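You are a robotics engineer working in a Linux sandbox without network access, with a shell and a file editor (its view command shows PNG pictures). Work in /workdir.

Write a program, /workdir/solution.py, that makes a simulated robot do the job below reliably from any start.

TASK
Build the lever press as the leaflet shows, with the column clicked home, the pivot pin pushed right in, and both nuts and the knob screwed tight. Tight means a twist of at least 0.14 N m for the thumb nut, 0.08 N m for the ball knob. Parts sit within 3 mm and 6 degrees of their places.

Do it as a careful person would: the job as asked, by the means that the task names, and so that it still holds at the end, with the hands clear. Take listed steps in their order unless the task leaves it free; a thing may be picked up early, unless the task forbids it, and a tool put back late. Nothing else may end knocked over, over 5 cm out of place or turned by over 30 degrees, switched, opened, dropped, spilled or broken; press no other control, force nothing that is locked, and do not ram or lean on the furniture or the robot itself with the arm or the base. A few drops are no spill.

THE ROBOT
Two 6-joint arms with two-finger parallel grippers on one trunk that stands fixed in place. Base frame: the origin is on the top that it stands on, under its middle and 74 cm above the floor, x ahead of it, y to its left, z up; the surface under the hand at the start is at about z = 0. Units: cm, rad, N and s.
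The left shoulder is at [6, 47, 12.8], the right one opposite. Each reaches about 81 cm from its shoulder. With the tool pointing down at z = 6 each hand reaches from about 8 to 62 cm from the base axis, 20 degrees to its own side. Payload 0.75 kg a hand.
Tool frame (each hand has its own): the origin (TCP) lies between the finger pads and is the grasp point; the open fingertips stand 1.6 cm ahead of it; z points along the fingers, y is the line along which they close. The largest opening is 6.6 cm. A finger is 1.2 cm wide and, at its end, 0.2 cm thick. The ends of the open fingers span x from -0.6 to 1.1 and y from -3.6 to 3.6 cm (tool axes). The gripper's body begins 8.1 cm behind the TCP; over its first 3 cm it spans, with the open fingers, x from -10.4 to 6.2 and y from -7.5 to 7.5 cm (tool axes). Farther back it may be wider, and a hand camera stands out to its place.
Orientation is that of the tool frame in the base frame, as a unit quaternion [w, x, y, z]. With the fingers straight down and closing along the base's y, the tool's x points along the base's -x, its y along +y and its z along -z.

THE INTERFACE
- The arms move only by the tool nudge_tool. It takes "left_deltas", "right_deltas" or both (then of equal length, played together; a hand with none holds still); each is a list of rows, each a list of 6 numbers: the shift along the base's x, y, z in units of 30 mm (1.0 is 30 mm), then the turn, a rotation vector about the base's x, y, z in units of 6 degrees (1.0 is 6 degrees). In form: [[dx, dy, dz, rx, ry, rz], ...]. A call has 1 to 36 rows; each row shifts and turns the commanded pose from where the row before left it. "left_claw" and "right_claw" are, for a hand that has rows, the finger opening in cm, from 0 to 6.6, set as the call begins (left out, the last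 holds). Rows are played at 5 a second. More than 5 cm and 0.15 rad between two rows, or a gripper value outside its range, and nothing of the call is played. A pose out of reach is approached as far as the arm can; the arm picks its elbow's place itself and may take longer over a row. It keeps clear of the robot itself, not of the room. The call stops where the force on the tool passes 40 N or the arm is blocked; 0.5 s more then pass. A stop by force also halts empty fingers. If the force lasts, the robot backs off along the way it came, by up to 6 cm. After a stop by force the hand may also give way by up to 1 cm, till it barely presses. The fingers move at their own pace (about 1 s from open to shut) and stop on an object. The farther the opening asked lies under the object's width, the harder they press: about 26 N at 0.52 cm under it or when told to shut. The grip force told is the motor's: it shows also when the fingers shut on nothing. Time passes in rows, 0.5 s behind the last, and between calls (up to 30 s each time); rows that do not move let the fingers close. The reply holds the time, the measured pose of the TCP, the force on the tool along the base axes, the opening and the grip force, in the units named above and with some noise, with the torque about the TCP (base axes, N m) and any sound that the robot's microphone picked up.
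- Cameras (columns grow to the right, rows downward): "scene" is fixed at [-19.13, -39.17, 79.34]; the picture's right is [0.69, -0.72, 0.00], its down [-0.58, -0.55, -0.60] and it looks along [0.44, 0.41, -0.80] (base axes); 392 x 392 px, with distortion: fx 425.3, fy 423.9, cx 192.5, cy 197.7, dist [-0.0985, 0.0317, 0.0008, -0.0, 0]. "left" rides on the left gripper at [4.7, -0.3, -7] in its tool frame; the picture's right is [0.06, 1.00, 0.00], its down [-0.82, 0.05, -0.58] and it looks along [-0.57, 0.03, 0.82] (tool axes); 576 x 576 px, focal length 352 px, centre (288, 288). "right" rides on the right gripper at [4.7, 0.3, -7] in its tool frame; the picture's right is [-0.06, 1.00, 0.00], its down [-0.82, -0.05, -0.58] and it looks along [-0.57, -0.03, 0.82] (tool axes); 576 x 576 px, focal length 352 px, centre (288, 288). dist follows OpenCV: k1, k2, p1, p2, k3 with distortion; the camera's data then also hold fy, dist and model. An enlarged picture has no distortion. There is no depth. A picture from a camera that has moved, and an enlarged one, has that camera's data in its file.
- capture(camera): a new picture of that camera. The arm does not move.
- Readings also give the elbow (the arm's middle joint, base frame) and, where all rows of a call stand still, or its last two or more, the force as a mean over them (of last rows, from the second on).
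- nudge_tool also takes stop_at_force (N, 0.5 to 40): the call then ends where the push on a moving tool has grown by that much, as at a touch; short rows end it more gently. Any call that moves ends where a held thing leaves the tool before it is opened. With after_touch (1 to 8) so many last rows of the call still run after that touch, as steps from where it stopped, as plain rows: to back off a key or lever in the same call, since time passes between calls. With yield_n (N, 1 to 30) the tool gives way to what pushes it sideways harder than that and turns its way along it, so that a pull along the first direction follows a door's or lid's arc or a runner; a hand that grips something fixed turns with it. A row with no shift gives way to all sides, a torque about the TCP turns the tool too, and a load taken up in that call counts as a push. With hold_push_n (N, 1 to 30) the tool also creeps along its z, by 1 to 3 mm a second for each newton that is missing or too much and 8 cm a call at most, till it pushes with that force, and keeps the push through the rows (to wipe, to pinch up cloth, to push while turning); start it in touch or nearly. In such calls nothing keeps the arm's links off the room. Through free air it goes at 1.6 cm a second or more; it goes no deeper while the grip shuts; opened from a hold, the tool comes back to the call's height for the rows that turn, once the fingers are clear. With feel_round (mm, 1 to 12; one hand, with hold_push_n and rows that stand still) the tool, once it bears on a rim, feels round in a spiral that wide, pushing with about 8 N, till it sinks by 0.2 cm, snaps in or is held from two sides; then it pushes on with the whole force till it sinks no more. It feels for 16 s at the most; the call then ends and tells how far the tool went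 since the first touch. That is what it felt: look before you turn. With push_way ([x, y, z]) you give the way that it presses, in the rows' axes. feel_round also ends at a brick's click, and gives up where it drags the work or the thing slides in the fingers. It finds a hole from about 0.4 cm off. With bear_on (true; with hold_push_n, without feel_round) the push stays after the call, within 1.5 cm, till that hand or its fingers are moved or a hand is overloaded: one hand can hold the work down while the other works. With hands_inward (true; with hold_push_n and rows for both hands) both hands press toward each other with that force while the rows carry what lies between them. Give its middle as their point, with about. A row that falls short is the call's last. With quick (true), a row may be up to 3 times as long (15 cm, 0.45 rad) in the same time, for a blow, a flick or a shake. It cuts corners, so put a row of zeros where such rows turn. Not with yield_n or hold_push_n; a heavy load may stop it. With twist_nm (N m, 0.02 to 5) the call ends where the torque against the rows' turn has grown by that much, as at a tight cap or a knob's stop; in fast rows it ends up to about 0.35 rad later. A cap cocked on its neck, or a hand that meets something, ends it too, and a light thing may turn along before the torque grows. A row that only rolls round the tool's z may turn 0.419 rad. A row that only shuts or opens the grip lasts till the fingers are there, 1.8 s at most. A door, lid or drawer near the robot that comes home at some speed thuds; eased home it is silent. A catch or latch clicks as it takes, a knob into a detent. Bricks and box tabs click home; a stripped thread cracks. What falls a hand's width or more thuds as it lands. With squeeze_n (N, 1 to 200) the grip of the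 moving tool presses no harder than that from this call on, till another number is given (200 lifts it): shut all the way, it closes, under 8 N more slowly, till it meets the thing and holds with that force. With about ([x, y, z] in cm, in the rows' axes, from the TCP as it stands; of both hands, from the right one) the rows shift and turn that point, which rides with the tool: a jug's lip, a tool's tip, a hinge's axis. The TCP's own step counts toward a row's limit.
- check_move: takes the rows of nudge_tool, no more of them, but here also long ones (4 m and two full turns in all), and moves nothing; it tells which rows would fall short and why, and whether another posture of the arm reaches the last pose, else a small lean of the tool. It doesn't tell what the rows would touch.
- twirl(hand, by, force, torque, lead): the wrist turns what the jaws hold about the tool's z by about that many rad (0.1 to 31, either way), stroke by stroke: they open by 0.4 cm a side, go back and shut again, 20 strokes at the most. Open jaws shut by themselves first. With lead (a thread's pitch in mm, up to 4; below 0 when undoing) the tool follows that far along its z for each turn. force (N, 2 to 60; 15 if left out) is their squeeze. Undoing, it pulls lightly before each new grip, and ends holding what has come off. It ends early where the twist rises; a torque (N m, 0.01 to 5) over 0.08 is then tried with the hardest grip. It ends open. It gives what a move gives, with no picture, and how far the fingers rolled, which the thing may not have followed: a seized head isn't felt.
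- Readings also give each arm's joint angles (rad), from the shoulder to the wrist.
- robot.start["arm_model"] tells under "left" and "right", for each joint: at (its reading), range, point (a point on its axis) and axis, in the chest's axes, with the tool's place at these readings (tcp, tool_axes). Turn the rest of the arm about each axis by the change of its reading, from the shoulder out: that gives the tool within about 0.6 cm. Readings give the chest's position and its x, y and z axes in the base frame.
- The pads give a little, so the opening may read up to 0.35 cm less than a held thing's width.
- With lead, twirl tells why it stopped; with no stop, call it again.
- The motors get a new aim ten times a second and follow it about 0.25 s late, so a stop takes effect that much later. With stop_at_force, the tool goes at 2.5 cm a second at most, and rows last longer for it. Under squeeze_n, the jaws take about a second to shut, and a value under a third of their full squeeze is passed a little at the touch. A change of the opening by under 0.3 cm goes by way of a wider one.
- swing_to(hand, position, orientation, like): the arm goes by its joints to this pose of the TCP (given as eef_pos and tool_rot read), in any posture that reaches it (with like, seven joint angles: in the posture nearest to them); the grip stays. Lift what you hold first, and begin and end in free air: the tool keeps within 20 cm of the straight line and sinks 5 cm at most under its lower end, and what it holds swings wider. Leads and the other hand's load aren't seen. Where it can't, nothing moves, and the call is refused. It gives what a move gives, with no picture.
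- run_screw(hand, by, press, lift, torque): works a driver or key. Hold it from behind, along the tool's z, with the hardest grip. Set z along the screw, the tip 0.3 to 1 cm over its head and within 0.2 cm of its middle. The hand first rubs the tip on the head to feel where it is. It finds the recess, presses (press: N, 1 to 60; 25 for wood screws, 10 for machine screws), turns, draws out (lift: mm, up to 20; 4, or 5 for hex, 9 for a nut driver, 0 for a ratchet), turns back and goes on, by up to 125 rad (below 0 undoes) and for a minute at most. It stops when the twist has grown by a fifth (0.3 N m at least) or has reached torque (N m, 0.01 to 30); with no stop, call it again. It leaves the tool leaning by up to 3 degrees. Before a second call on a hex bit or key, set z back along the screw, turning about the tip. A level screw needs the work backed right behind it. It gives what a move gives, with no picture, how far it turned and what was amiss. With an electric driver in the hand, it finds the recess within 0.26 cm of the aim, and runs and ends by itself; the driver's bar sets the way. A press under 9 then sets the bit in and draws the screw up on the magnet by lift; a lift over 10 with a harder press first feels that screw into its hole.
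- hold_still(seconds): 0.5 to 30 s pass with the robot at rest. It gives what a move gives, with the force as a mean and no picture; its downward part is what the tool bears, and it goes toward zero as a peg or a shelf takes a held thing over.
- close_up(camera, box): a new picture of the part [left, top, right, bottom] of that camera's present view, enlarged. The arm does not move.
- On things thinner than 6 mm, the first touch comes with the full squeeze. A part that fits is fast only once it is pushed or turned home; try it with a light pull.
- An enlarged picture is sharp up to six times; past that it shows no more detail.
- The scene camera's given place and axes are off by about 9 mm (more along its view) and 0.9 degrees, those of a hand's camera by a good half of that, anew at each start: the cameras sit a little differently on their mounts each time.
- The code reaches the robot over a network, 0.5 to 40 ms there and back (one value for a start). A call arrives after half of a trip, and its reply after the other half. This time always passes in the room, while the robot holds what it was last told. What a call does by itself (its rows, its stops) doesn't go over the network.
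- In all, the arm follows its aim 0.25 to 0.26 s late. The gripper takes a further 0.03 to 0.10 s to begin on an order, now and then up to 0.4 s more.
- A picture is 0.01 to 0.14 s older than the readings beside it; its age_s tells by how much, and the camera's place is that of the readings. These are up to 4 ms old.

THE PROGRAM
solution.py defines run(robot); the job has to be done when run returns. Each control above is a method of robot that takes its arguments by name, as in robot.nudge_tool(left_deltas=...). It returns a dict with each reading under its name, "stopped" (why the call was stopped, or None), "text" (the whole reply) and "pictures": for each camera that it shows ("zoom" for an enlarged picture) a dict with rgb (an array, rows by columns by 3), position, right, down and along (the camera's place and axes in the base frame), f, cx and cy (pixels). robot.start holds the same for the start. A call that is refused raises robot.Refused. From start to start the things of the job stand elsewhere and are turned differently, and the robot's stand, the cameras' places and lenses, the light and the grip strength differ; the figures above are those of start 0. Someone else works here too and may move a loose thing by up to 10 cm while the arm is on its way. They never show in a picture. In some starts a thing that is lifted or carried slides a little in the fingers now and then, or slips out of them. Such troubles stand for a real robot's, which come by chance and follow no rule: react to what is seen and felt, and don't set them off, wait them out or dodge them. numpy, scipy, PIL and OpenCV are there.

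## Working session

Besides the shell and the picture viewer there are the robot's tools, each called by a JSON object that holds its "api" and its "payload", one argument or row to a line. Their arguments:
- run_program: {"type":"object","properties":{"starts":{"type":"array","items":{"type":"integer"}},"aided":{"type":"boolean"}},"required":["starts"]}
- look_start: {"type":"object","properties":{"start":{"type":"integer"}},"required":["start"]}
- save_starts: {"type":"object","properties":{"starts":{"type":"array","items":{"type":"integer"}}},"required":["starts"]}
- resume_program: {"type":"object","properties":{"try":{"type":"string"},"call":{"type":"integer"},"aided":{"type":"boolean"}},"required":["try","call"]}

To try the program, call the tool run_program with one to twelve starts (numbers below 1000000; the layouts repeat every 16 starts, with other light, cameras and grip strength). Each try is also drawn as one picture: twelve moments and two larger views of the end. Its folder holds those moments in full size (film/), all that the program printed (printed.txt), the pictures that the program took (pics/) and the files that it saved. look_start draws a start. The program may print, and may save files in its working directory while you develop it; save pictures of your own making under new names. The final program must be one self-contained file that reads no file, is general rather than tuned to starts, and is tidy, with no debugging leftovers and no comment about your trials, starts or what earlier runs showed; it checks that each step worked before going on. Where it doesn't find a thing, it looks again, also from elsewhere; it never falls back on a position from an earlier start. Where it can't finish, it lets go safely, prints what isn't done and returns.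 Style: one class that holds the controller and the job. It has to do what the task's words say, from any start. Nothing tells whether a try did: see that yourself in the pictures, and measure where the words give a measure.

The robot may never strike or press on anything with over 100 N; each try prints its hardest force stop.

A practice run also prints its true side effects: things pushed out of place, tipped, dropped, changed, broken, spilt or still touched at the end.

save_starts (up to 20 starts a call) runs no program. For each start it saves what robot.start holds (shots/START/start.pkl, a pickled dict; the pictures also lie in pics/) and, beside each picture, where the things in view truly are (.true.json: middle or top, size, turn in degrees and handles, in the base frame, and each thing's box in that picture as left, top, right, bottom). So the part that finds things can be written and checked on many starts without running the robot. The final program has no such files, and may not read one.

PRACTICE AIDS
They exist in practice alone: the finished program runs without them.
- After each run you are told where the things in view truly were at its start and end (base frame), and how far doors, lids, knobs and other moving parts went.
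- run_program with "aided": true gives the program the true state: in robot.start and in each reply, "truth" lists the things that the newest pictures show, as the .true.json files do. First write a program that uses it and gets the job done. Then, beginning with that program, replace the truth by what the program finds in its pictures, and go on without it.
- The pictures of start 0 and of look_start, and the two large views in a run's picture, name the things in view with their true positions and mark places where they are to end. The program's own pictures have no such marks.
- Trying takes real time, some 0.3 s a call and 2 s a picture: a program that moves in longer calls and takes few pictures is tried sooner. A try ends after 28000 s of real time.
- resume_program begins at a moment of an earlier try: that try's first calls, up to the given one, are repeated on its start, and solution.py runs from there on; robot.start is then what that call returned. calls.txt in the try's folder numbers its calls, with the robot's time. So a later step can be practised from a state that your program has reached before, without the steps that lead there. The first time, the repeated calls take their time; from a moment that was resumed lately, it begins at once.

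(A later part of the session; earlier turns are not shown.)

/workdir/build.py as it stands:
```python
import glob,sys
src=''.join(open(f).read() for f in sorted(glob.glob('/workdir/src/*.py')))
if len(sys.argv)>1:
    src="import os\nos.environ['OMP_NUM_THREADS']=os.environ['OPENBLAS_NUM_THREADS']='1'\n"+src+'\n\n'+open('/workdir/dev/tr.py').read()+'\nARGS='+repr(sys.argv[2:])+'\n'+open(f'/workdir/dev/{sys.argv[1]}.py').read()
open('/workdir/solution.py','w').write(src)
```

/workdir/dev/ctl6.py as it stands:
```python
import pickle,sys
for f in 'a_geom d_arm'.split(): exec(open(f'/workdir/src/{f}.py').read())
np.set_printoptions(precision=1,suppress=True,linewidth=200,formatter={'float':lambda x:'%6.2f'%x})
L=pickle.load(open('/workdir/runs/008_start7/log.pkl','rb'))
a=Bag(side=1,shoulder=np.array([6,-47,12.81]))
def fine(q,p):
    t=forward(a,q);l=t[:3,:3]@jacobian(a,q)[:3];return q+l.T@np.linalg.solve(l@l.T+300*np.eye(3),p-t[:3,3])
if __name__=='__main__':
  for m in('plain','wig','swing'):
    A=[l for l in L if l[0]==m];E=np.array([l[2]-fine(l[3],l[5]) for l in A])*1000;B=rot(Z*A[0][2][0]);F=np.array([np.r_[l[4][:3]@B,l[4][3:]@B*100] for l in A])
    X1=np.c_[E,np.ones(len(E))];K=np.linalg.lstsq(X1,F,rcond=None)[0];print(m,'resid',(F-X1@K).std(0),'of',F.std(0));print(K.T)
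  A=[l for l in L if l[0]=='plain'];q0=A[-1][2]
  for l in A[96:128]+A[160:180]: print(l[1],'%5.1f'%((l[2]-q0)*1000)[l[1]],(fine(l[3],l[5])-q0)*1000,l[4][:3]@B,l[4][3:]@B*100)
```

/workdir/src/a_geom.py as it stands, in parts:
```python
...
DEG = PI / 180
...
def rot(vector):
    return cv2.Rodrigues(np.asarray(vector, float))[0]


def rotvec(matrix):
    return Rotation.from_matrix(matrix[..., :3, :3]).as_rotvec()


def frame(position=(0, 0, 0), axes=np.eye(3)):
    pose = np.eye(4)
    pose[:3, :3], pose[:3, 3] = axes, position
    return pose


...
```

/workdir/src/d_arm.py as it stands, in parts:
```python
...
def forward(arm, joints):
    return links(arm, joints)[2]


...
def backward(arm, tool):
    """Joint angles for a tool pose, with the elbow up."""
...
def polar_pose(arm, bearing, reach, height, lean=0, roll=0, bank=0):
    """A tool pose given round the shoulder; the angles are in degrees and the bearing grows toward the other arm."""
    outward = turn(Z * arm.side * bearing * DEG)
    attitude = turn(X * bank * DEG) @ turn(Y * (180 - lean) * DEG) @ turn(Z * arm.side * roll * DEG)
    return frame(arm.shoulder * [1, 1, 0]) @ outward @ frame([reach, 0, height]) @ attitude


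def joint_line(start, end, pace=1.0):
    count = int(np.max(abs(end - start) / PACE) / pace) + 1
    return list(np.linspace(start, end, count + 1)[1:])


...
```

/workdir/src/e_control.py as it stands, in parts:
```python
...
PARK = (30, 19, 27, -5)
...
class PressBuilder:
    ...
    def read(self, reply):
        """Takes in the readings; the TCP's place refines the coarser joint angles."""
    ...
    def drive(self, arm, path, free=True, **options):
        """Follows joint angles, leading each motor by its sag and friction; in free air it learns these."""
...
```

```bash
cd /workdir && cat > dev/ctl7.py <<'E'
from ctl6 import *
def play(T,Q):
    res=[]
    for j in range(6):
        hs=np.linspace(0,[6,30,12,8,12,8][j],25)/1000;x=np.full(25,T[0,j]);xs=[]
        for t in T[:,j]: x=np.clip(x,t-hs,t+hs);xs.append(x)
        e=(np.array(xs)-Q[:,j:j+1])[40 if j==1 else 4:];k=e.std(0).argmin();res.append((e.std(0)[k]*1000,hs[k]*1000))
    return np.array(res).T.ravel()
rd=lambda x,s:np.round(np.array(x)/s)*s
def mat(R,s):
    u,_,v=np.linalg.svd(rd(R,s));return u@v
H={'none':lambda R:R}
for s in(.01,.005):
    H[f'quat{s}']=lambda R,s=s:Rotation.from_quat(rd(Rotation.from_matrix(R).as_quat(),s)).as_matrix()
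H['rv']=lambda R:rot(rd(rotvec(R),.01));H['mat']=lambda R:mat(R,.01)
for s in(.01,DEG/2,DEG):H[f'eul{s:.3f}']=lambda R,s=s:Rotation.from_euler('xyz',rd(Rotation.from_matrix(R).as_euler('xyz'),s)).as_matrix()
for m in('plain','swing'):
  A=[l for l in L if l[0]==m];Q=np.array([fine(l[3],l[5]) for l in A]);P=[forward(a,l[2]) for l in A]
  for k,f in H.items(): print(m,k.ljust(10),play(np.array([backward(a,frame(p[:3,3],f(p[:3,:3]))) for p in P]),Q))
  for s in(.1,.2):print(m,'pos',s,'  ',play(np.array([backward(a,frame(rd(p[:3,3],s),p[:3,:3])) for p in P]),Q))
  for s in(.01,DEG/2):print(m,'joint     ',play(np.array([rd(l[2],s) for l in A]),Q))
for j in (3,4):
  q0=L[31][2]
  for m in('plain','wig','wig5','swing'): print(m.ljust(6),*['%3.0f'%((fine(l[3],l[5])-q0)[j]*1000) for l in L if l[0]==m and l[1]==j])
  print('cmd   ',*['%3.0f'%((l[2]-q0)[j]*1000) for l in L if l[0]==m and l[1]==j])
E
cd dev; python3 ctl7.py; sed -n '100,106p;300,306p;700,704p' ../runs/008_start7/calls.txt
```

```text
plain none       [  0.61   1.91   2.42   2.32   3.32   1.37   2.50  20.00   0.00   1.00   3.00   3.00]
plain quat0.01   [  1.51   1.64   5.98   4.17   5.97   4.70   5.75  17.50   0.50   0.67  12.00   8.00]
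plain quat0.005  [  0.90   2.03   2.82   2.53   3.85   1.45   3.50  17.50   7.00   6.33   7.00   6.00]
plain rv         [  0.64   1.80   2.80   1.86   3.33   1.38   3.25  16.25   3.00   2.00   8.00   4.00]
plain mat        [  0.65   1.69   3.26   2.32   3.64   1.63   3.00  16.25   4.00   2.67   6.50   4.67]
plain eul0.010   [  0.76   1.69   3.15   2.20   3.67   1.59   2.75  15.00   4.00   3.33   6.00   4.67]
plain eul0.009   [  0.72   2.08   3.11   2.21   3.46   1.71   3.00  22.50   3.50   2.33   5.50   4.67]
plain eul0.017   [  0.93   1.86   3.82   3.25   4.44   3.94   2.50  18.75  12.00   3.00  11.00   7.67]
plain pos 0.1    [  0.62   1.86   2.26   2.32   3.34   1.61   3.00  20.00   2.50   1.00   3.00   1.33]
plain pos 0.2    [  0.97   1.60   2.61   2.32   3.48   1.48   3.25  16.25   3.00   1.00   4.50   2.00]
plain joint      [  1.15   1.95   2.64   2.53   3.52   1.84   3.25  17.50   0.00   1.67   2.50   3.33]
plain joint      [  1.11   2.16   2.62   2.34   3.52   1.88   1.00  22.50   0.00   1.33   3.00   2.33]
swing none       [  0.75   1.53   2.09   2.09   2.55   1.36   1.75  20.00   1.50   0.67   0.00   5.67]
swing quat0.01   [  1.00   1.52   5.23   4.51   5.45   4.55   6.00  17.50   9.00   1.33  12.00   8.00]
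swing quat0.005  [  0.84   1.78   2.19   2.15   3.52   1.58   3.25  23.75   8.00   6.00   6.00   8.00]
swing rv         [  0.84   1.48   2.58   2.38   2.80   1.45   2.75  21.25   4.50   2.00   5.00   4.33]
swing mat        [  0.82   1.45   2.39   2.41   3.45   1.47   1.50  20.00   3.00   1.33   5.00   6.67]
swing eul0.010   [  0.76   1.44   2.40   2.26   3.52   1.35   1.25  18.75   3.00   2.67   5.00   4.67]
swing eul0.009   [  0.95   1.68   2.34   2.23   3.08   1.76   2.50  22.50   2.50   1.33   4.50   5.33]
swing eul0.017   [  0.99   1.73   2.75   2.79   4.41   3.05   2.00  22.50  12.00   2.33   9.00   8.00]
swing pos 0.1    [  0.83   1.45   2.20   2.09   2.65   1.55   2.50  20.00   4.50   0.67   1.00   5.00]
swing pos 0.2    [  1.31   1.56   2.67   2.09   2.93   1.55   6.00  17.50   6.00   0.67   1.50   5.00]
swing joint      [  1.30   1.61   2.24   2.44   3.05   1.39   2.50  18.75   2.00   0.33   0.50   5.67]
swing joint      [  0.90   1.77   2.14   2.23   2.85   1.37   4.25  23.75   1.50   0.00   1.00   3.67]
plain    0   0   5   5   5   5   9   9   9   9   9   9   9   9   9   9  -3  -3  -3  -3  -3  -3  -3  -3  -3  -3  -3  -3  -3  -3  -5  -2
wig      0  -0   2   2   2   3   5   5   5   5   5   5   5   5   5   5   5   5  -7  -7  -7  -7  -7  -7  -7  -7  -7  -7  -3  -3  -3  -3
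wig5    -3  -3  -0  -0  -0   5   5   9   9   9   9   9   9   9   9   9  -3  -3  -3  -3  -3  -3  -3  -7  -7  -7  -7  -7  -5  -5  -5  -3
swing    0   0   7   5   5   5   5  14  14  14  14  14  14   2   2   2   2   2   2   2   2 -10 -10 -10 -10 -10 -10  -7  -7  -7  -7  -7
cmd      2   3   5   6   8   9  10  12  10   9   8   6   5   3   2   0  -2  -3  -5  -6  -8  -9 -10 -12 -10  -9  -8  -6  -5  -3  -2   0
plain   -2  -2  -2   5   5   5   6  14  16  17  12  12  12  12   5   5   5  -3  -3  -3  -4  -7  -7  -7  -9  -9 -10 -10 -10 -10  -5  -5
wig     -0  -2  -2   4   4   9   9  14  14  15  10  10   8  10   2   2   2   2  -4  -5  -5  -5 -14 -14 -16 -19 -12 -13 -13  -6  -5  -5
wig5    -2   0   0   0  10  10  10  10  10  10  10  12   2   2   2   1  -2  -2  -2  -6  -7  -7  -9 -10 -10 -10 -11 -12 -11 -10 -10   2
swing    1   1   1   2   2  10  10  10  11  11  11  12   4   3   3   3   4  -5  -5  -5  -5  -9  -9  -9  -9 -10 -10  -9  -9  -9  -9  -2
cmd      2   4   6   8  10  12  14  16  14  12  10   8   6   4   2   0  -2  -4  -6  -8 -10 -12 -14 -16 -14 -12 -10  -8  -6  -4  -2   0
100 119.6 s nudge_tool
101 120.8 s nudge_tool
102 121.9 s nudge_tool
103 123.1 s nudge_tool
104 124.2 s nudge_tool
105 125.4 s nudge_tool
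106 126.5 s nudge_tool
300 368.9 s nudge_tool
301 370.2 s nudge_tool
302 371.6 s nudge_tool
303 372.9 s nudge_tool
304 374.2 s nudge_tool
305 375.6 s nudge_tool
306 376.9 s nudge_tool
700 834.7 s swing_to
701 835.4 s swing_to
702 836.2 s swing_to
703 836.9 s swing_to
704 837.7 s swing_to
```

```bash
cd /workdir && cat > dev/t_ctl2.py <<'E'
import pickle
np.set_printoptions(suppress=True,linewidth=200,formatter={'float':lambda x:'%5.1f'%x})
def run(robot):
    b=PressBuilder(robot);rng=np.random.default_rng(0);log=[]
    for a in b.arms: b.drive(a,joint_line(a.joints,backward(a,polar_pose(a,*PARK))))
    g=polar_pose(a,70,46,18,0,10);q0=backward(a,g);b.drive(a,joint_line(a.goal,q0))
    b.read(robot.swing_to(hand=a.name,position=g[:3,3].tolist(),orientation=np.roll(Rotation.from_matrix(g[:3,:3]).as_quat(),1).tolist()));a.aim=g
    u=np.array([1,0,1,1,-1,1])*.001;s=np.eye(6)[1]*.001;z=np.array([0,0,1,0,-1,0])*.001;r5=np.eye(6)[5]*.001
    M=dict(all15=[-15*u]*2,all40=[-40*u]*2,band=[10*s]*3+[-10*s]*3,dither=[k*u for k in(12,-10,8,-6,4,-2) for _ in(0,1)],ramp=[-20*u]+[-k*2*u for k in range(10,0,-1)],down=[-30*z,-30*z,-15*z],slowdown=[-30*z]+[-k*3*z for k in range(10,0,-1)],roll=[40*r5]*2,wait=[-15*u]*2+[0*u]*15)
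    for k,rows in M.items():
        for amp in(0,.008):
            D=[];Q=[];P=[]
            for i in range(12 if amp==0 else 24):
                d=rng.uniform(-amp,amp,6)*[1,0,1,1,1,1];b.play(a,[q0+d+r for r in rows]+[q0+d]*2);D.append(d);Q.append(a.joints-q0);P.append((a.tool-forward(a,q0+d))[:3,3]@rot(Z*q0[0]))
            E=(np.array(Q)-D)[1:]*1000;print(k.ljust(8),'%.3f'%amp,'mean',E.mean(0),'sd',E.std(0),'pos',np.std(P[1:],0)*100);log.append((k,D,Q))
    pickle.dump(log,open('log.pkl','wb'))
E
python3 build.py t_ctl2
```

```text
(no output)
```

{"api": "run_program", "payload": {
  "starts": [7],
  "aided": true
}}

```text
start 7: the program ran to its end; ended at 794 s after 328 calls; force stops 0; side effects: none; picture: runs/012_start7/film.png
truly, at the start (base frame, cm): press base middle [24.2, -1.9, 1.9], turned 52.0 degrees; die plate middle [39.5, 14.0, 0.5], turned -87.0 degrees; brass nest middle [40.4, 41.8, 1.2], turned 10.0 degrees; press head middle [15.2, 19.1, 4.4], turned -93.0 degrees; guide bush middle [51.7, -27.4, 1.9], turned 160.0 degrees; return spring middle [37.4, -4.2, 1.1], turned 124.0 degrees; steel ram middle [42.6, -15.5, 5.2], turned -74.0 degrees; finger guard middle [44.1, -20.5, 3.4], turned -74.0 degrees; red lever middle [31.9, -22.7, 1.6], turned -88.0 degrees; pivot pin middle [21.4, -28.6, 0.9], turned -114.0 degrees; thumb nut middle [24.5, 26.5, 0.7], turned 48.0 degrees; thumb nut middle [13.2, 31.8, 0.7], turned -160.0 degrees; square column middle [43.3, 27.5, 5.6], turned -95.0 degrees; ball knob middle [41.7, -44.3, 1.4], turned 52.0 degrees; wooden holder middle [43.3, -18.0, 1.5], turned -74.0 degrees; leaflet middle [60.2, 1.5, 13.3], turned -88.0 degrees
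truly, at the end (base frame, cm): press base middle [24.2, -1.9, 1.9], turned 52.0 degrees; die plate middle [39.5, 14.0, 0.5], turned -87.0 degrees; brass nest middle [40.4, 41.8, 1.2], turned 10.0 degrees; press head middle [15.2, 19.1, 4.4], turned -93.0 degrees; guide bush middle [51.7, -27.4, 1.9], turned 160.0 degrees; return spring middle [37.4, -4.2, 1.1], turned 124.0 degrees; steel ram middle [42.6, -15.5, 5.2], turned -74.0 degrees; finger guard middle [44.1, -20.5, 3.4], turned -74.0 degrees; red lever middle [31.9, -22.7, 1.6], turned -88.0 degrees; pivot pin middle [21.4, -28.6, 0.9], turned -114.0 degrees; thumb nut middle [24.5, 26.5, 0.7], turned 48.0 degrees; thumb nut middle [13.2, 31.8, 0.7], turned -160.0 degrees; square column middle [43.3, 27.5, 5.6], turned -95.0 degrees; wooden holder middle [43.3, -18.0, 1.5], turned -74.0 degrees; leaflet middle [60.2, 1.5, 13.3], turned -88.0 degrees
all15    0.000 mean [ -2.4   5.7   3.8  -2.7   3.2  -3.8] sd [  1.9   0.9   2.4   2.6   3.3   2.1] pos [  4.2   4.6   8.3]
all15    0.008 mean [ -2.0  10.2   0.5  -3.1   5.5  -3.9] sd [  1.7   1.5   4.2   2.5   4.8   2.1] pos [  4.8   6.1  11.2]
all40    0.000 mean [ -1.7  13.1  -2.3  -3.1   6.0  -3.3] sd [  2.0   0.5   3.8   2.4   1.9   2.2] pos [  6.7   7.8  12.0]
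all40    0.008 mean [ -3.0  15.5  -2.9  -2.8   6.2  -3.5] sd [  2.1   0.7   5.2   1.5   3.9   2.9] pos [  4.8   9.7  16.6]
band     0.000 mean [  0.7  16.6   3.5   1.4   1.8   1.5] sd [  0.3   0.3   1.4   1.1   1.3   0.0] pos [  3.4   2.1   4.3]
band     0.008 mean [  0.2  17.4   5.5   1.1   1.8  -0.5] sd [  1.5   0.5   3.6   1.1   2.5   2.6] pos [  4.6   7.5  10.4]
dither   0.000 mean [ -1.2  17.0   7.4   2.5   3.0  -2.6] sd [  0.9   0.3   3.4   1.5   3.0   1.8] pos [  4.6   5.2   9.4]
dither   0.008 mean [ -3.2  14.7  11.6   4.9   2.7  -3.3] sd [  1.5   1.0   3.6   1.4   2.8   2.1] pos [  6.2   6.9  11.1]
ramp     0.000 mean [-12.3  14.8  -4.7   5.1  13.9 -17.6] sd [  2.9   1.5   7.6   2.2   4.7   4.1] pos [  8.8  11.9  17.3]
ramp     0.008 mean [-28.0  32.1 -40.2  11.7  34.1 -34.6] sd [  6.2   8.0  13.4   4.2   8.6   6.8] pos [ 14.9  23.0   8.4]
down     0.000 mean [-34.5  46.8 -62.2  17.1  48.1 -43.5] sd [  0.2   0.8   4.1   0.1   2.7   0.0] pos [  3.7   1.2  12.0]
down     0.008 mean [-38.3  51.1 -65.7  20.7  50.5 -44.7] sd [  1.9   1.4   4.0   1.4   3.0   3.8] pos [  4.2   9.6  11.0]
slowdown 0.000 mean [-38.9  55.2 -70.0  24.3  52.3 -50.4] sd [  0.2   0.9   3.7   0.2   2.0   0.6] pos [  4.9   1.2  10.4]
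slowdown 0.008 mean [-37.5  62.4 -83.8  20.9  56.1 -44.0] sd [  1.7   3.2   5.8   3.0   2.9   3.1] pos [  9.7   7.9   9.5]
roll     0.000 mean [-36.1  68.3 -84.6  19.3  53.1 -41.4] sd [  0.1   0.6   0.4   0.0   0.6   1.3] pos [  0.6   0.6   3.7]
roll     0.008 mean [-36.5  70.1 -83.9  20.6  54.1 -39.8] sd [  2.0   0.7   3.9   1.7   3.5   2.5] pos [  9.5   8.5  11.0]
wait     0.000 mean [-38.5  72.8 -91.5  16.5  61.6 -46.4] sd [  1.3   0.4   2.4   1.7   3.4   3.5] pos [  4.2   5.1   7.4]
wait     0.008 mean [-38.7  73.2 -90.7  17.1  59.4 -47.9] sd [  1.5   0.5   4.2   1.9   4.5   3.0] pos [  4.9   6.6  12.0]
```

```bash
cd /workdir && ls -la . src dev && cat build.py && cat src/a_geom.py
```

```text
.:
total 88
drwxr-xr-x 10 agent agent  4096 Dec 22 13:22 .
drwxr-xr-x 22 root  root   4096 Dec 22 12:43 ..
-rw-r--r--  1 agent agent   373 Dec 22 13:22 build.py
drwxr-xr-x  6 agent agent  4096 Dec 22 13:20 data
drwxr-xr-x  3 agent agent  4096 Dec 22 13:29 dev
drwxr-xr-x  2 agent agent  4096 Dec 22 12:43 pics
drwxr-xr-x 22 agent agent  4096 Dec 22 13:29 runs
drwxr-xr-x 18 agent agent  4096 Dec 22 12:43 shots
-rw-r--r--  1 agent agent 38709 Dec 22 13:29 solution.py
drwxr-xr-x  2 agent agent  4096 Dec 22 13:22 src
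drwxr-xr-x  3 agent agent  4096 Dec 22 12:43 start0
drwxr-xr-x  2 agent agent  4096 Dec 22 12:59 tmp

dev:
total 112
drwxr-xr-x  3 agent agent 4096 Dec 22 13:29 .
drwxr-xr-x 10 agent agent 4096 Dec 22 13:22 ..
drwxr-xr-x  2 agent agent 4096 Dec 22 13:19 __pycache__
-rw-r--r--  1 agent agent 1131 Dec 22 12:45 arms.py
-rw-r--r--  1 agent agent 2486 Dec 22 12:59 cal1.py
-rw-r--r--  1 agent agent 2099 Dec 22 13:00 cal2.py
-rw-r--r--  1 agent agent 2193 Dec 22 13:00 cal3.py
-rw-r--r--  1 agent agent 1815 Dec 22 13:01 ctl1.py
-rw-r--r--  1 agent agent  797 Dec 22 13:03 ctl2.py
-rw-r--r--  1 agent agent 1028 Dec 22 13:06 ctl3.py
-rw-r--r--  1 agent agent 1946 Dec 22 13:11 ctl4.py
-rw-r--r--  1 agent agent  466 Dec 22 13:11 ctl5.py
-rw-r--r--  1 agent agent  949 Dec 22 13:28 ctl6.py
-rw-r--r--  1 agent agent 1506 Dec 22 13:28 ctl7.py
-rw-r--r--  1 agent agent  798 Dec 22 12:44 layouts.py
-rw-r--r--  1 agent agent 2936 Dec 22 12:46 lib0.py
-rw-r--r--  1 agent agent  910 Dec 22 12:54 m1.py
-rw-r--r--  1 agent agent  502 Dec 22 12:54 m2.py
-rw-r--r--  1 agent agent 5963 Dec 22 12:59 metro.py
-rw-r--r--  1 agent agent 3343 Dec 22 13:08 par.json
-rw-r--r--  1 agent agent 6543 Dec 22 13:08 pm.py
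-rw-r--r--  1 agent agent  642 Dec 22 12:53 sheet.py
-rw-r--r--  1 agent agent 1389 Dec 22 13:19 sv.py
-rw-r--r--  1 agent agent 1367 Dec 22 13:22 t_ctl.py
-rw-r--r--  1 agent agent 1394 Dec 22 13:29 t_ctl2.py
-rw-r--r--  1 agent agent 1422 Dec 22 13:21 tr.py

src:
total 52
drwxr-xr-x  2 agent agent  4096 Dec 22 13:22 .
drwxr-xr-x 10 agent agent  4096 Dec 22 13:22 ..
-rw-r--r--  1 agent agent  7460 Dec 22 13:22 a_geom.py
-rw-r--r--  1 agent agent  6058 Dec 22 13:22 b_kit.py
-rw-r--r--  1 agent agent 11125 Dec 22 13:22 c_vision.py
-rw-r--r--  1 agent agent  5719 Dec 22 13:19 d_arm.py
-rw-r--r--  1 agent agent  5441 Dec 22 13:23 e_control.py
import glob,sys
src=''.join(open(f).read() for f in sorted(glob.glob('/workdir/src/*.py')))
if len(sys.argv)>1:
    src="import os\nos.environ['OMP_NUM_THREADS']=os.environ['OPENBLAS_NUM_THREADS']='1'\n"+src+'\n\n'+open('/workdir/dev/tr.py').read()+'\nARGS='+repr(sys.argv[2:])+'\n'+open(f'/workdir/dev/{sys.argv[1]}.py').read()
open('/workdir/solution.py','w').write(src)
from types import SimpleNamespace as Bag

import cv2
import numpy as np
from scipy.spatial import ConvexHull
from scipy.spatial.transform import Rotation

# ---------------------------------------------------------------- frames (cm, rad)

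PI = np.pi
DEG = PI / 180
X, Y, Z = np.eye(3)
norm = np.linalg.norm


def rot(vector):
    return cv2.Rodrigues(np.asarray(vector, float))[0]


def rotvec(matrix):
    return Rotation.from_matrix(matrix[..., :3, :3]).as_rotvec()


def frame(position=(0, 0, 0), axes=np.eye(3)):
    pose = np.eye(4)
    pose[:3, :3], pose[:3, 3] = axes, position
    return pose


def turn(vector):
    return frame(axes=rot(vector))


def inv(pose):
    return frame(-pose[:3, 3] @ pose[:3, :3], pose[:3, :3].T)


def carry(pose, points):
    return np.asarray(points, float) @ pose[:3, :3].T + pose[:3, 3]


def step(twist):
    return frame(twist[:3], rot(twist[3:]))


def twist_of(pose):
    return np.concatenate([pose[..., :3, 3], rotvec(pose)], -1)


def adjoint(pose):
    """Takes a twist in the pose's own frame to the frame that the pose is given in."""
    axes = pose[:3, :3]
    return np.block([[axes, np.cross(np.eye(3), pose[:3, 3]) @ axes], [np.zeros((3, 3)), axes]])


def unit(vectors):
    return vectors / np.maximum(norm(vectors, axis=-1, keepdims=True), 1e-12)


def wrap(angle, period=2 * PI):
    return (angle + period / 2) % period - period / 2


def heading(pose):
    return np.arctan2(pose[1, 0], pose[0, 0])


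def swing(start, end):
    """The shortest rotation that takes one direction to another, as a vector."""
    axis = np.cross(start, end)
    return unit(axis) * np.arctan2(norm(axis), start @ end)


# ---------------------------------------------------------------- solid models

def square(x, y, *levels):
    """Corners of stacked rectangles, each given as (z, half length, half width)."""
    return np.array([(x + i * a, y + j * b, z) for z, a, b in levels for i in (-1, 1) for j in (-1, 1)])


def lathe(x, y, *levels, sides=28):
    """Corners of stacked circles, each given as (z, radius)."""
    angles = np.arange(sides) * 2 * PI / sides
    return np.array([(x + r * np.cos(a), y + r * np.sin(a), z) for z, r in levels for a in angles])


def crosswise(x, z, *levels):
    """A lathed solid along y."""
    return lathe(x, z, *levels)[:, [0, 2, 1]]


def slab(outline, half):
    """An outline in x and z, given a thickness along y."""
    return np.array([(x, y, z) for x, z in outline for y in (-half, half)])


def block(x, y, a, b, low, high, radius=0.0):
    """A box with rounded edges."""
    core = square(x, y, (low + radius, a - radius, b - radius), (high - radius, a - radius, b - radius))
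    arc = np.array([(np.cos(t), np.sin(t), 0) for t in np.radians([0, 20, 45, 70, 90])])
    rounds = np.vstack([np.roll(arc, k, 1) for k in range(3)]) * radius
    return np.unique(np.vstack([c + rounds * np.sign(c - core.mean(0)) for c in core]).round(6), axis=0)


def make_shape(solids, holes=(), spacing=0.15, ball=None):
    """A union of convex solids less convex holes, with sample points along all of its edges."""
    planes, rows = [], []
    for index, corners in enumerate([*solids, *holes]):
        hull = ConvexHull(corners)
        planes.append(hull.equations[np.unique(hull.equations.round(4) + 0.0, axis=0, return_index=True)[1]])
        side = 1 if index < len(solids) else -1
        for face, others in enumerate(hull.neighbors):
            for k, other in enumerate(others):
                one, two = hull.equations[[face, other], :3]
                if other < face or one @ two > 0.9999:
                    continue
                a, b = corners[np.delete(hull.simplices[face], k)]
                length = norm(b - a)
                middle = unit(one + two)
                crease = 1.0 if one @ two < 0.88 else 0.3 * (length > 0.5 and np.sort(abs(middle))[1] > 0.7 and one @ two < 0.95)
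                if not crease and length < 0.15:
                    continue
                count = max(1, round(length / spacing))
                for t in (np.arange(count) + 0.5) / count:
                    rows.append([*a + (b - a) * t, *(b - a) / length, *one, *two, *middle * side,
                                 crease, length / count, index])
    rows = np.array(rows)
    corners = np.vstack(solids)
    shape = Bag(solids=list(solids), planes=np.vstack(planes), starts=np.cumsum([0] + [len(p) for p in planes[:-1]]),
                ball=ball, corners=corners[ConvexHull(corners).vertices], low=corners.min(0), high=corners.max(0))
    shape.middle, shape.radius = (shape.low + shape.high) / 2, norm(shape.high - shape.low) / 2
    across = np.cross(rows[:, 3:6], rows[:, 12:15])
    filled = sum(inside(shape, rows[:, :3] + 0.012 * (np.cos(a) * rows[:, 12:15] + np.sin(a) * across)).astype(int)
                 for a in (np.arange(24) + 0.37) * PI / 12)
    real = (filled > 0) & (filled < 23) & ((abs(filled - 12) > 1) | (rows[:, 15] < 1))
    shape.edges = rows[real & ((rows[:, 15] == 1) | (rows[:, 17] < len(solids)))]
    skin = np.vstack([corners, rows[rows[:, 17] < len(solids), :3]])
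    shape.skin = skin[np.unique((skin / (4 * spacing)).round() + 0.0, axis=0, return_index=True)[1]]
    scatter = np.random.default_rng(0).uniform(shape.low, shape.high, (400, 3))
    shape.core = scatter[inside(shape, scatter)][:80]
    return shape


def depths(shape, points):
    """How far the points lie outside each solid and hole (below zero within it)."""
    return np.maximum.reduceat(points @ shape.planes[:, :3].T + shape.planes[:, 3], shape.starts, axis=1)


def inside(shape, points):
    within, count = depths(shape, points) < 0, len(shape.solids)
    return within[:, :count].any(1) & ~within[:, count:].any(1)


def hides(shape, points, eye):
    """Whether the shape lies between each point and the eye (all in the shape's frame)."""
    span = norm(eye - points, axis=1)[:, None]
    rate = (eye - points) / span @ shape.planes[:, :3].T
    rate[abs(rate) < 1e-9] = 1e-9
    cut = -(points @ shape.planes[:, :3].T + shape.planes[:, 3]) / rate
    enter = np.maximum(np.maximum.reduceat(np.where(rate < 0, cut, -1e9), shape.starts, axis=1), 0.04)
    leave = np.minimum(np.minimum.reduceat(np.where(rate > 0, cut, 1e9), shape.starts, axis=1), span)
    count = len(shape.solids)
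    probe = np.hstack([enter[:, :count], leave[:, count:]])[:, :, None] + 0.01
    within = (probe > enter[:, None]) & (probe < leave[:, None])
    return (within[..., :count].any(2) & ~within[..., count:].any(2)).any(1)


def gaps(bodies, obstacles, far=4.0):
    """The free distance from the bodies to each obstacle; both are lists of shapes with their poses."""
    result = np.full(len(obstacles), far)
    middles = np.array([carry(pose, shape.middle) for shape, pose in obstacles])
    radii = np.array([shape.radius for shape, _ in obstacles])
    for shape, pose in bodies:
        for k in np.flatnonzero(norm(middles - carry(pose, shape.middle), axis=1) < radii + shape.radius + far):
            other, between = obstacles[k][0], inv(obstacles[k][1]) @ pose
            middle = carry(between, shape.middle)
            if norm(middle - np.clip(middle, other.low, other.high)) < shape.radius + far:
                result[k] = min(result[k], depths(other, carry(between, shape.skin))[:, :len(other.solids)].min(),
                                depths(shape, carry(inv(between), other.skin))[:, :len(shape.solids)].min())
    return result
```

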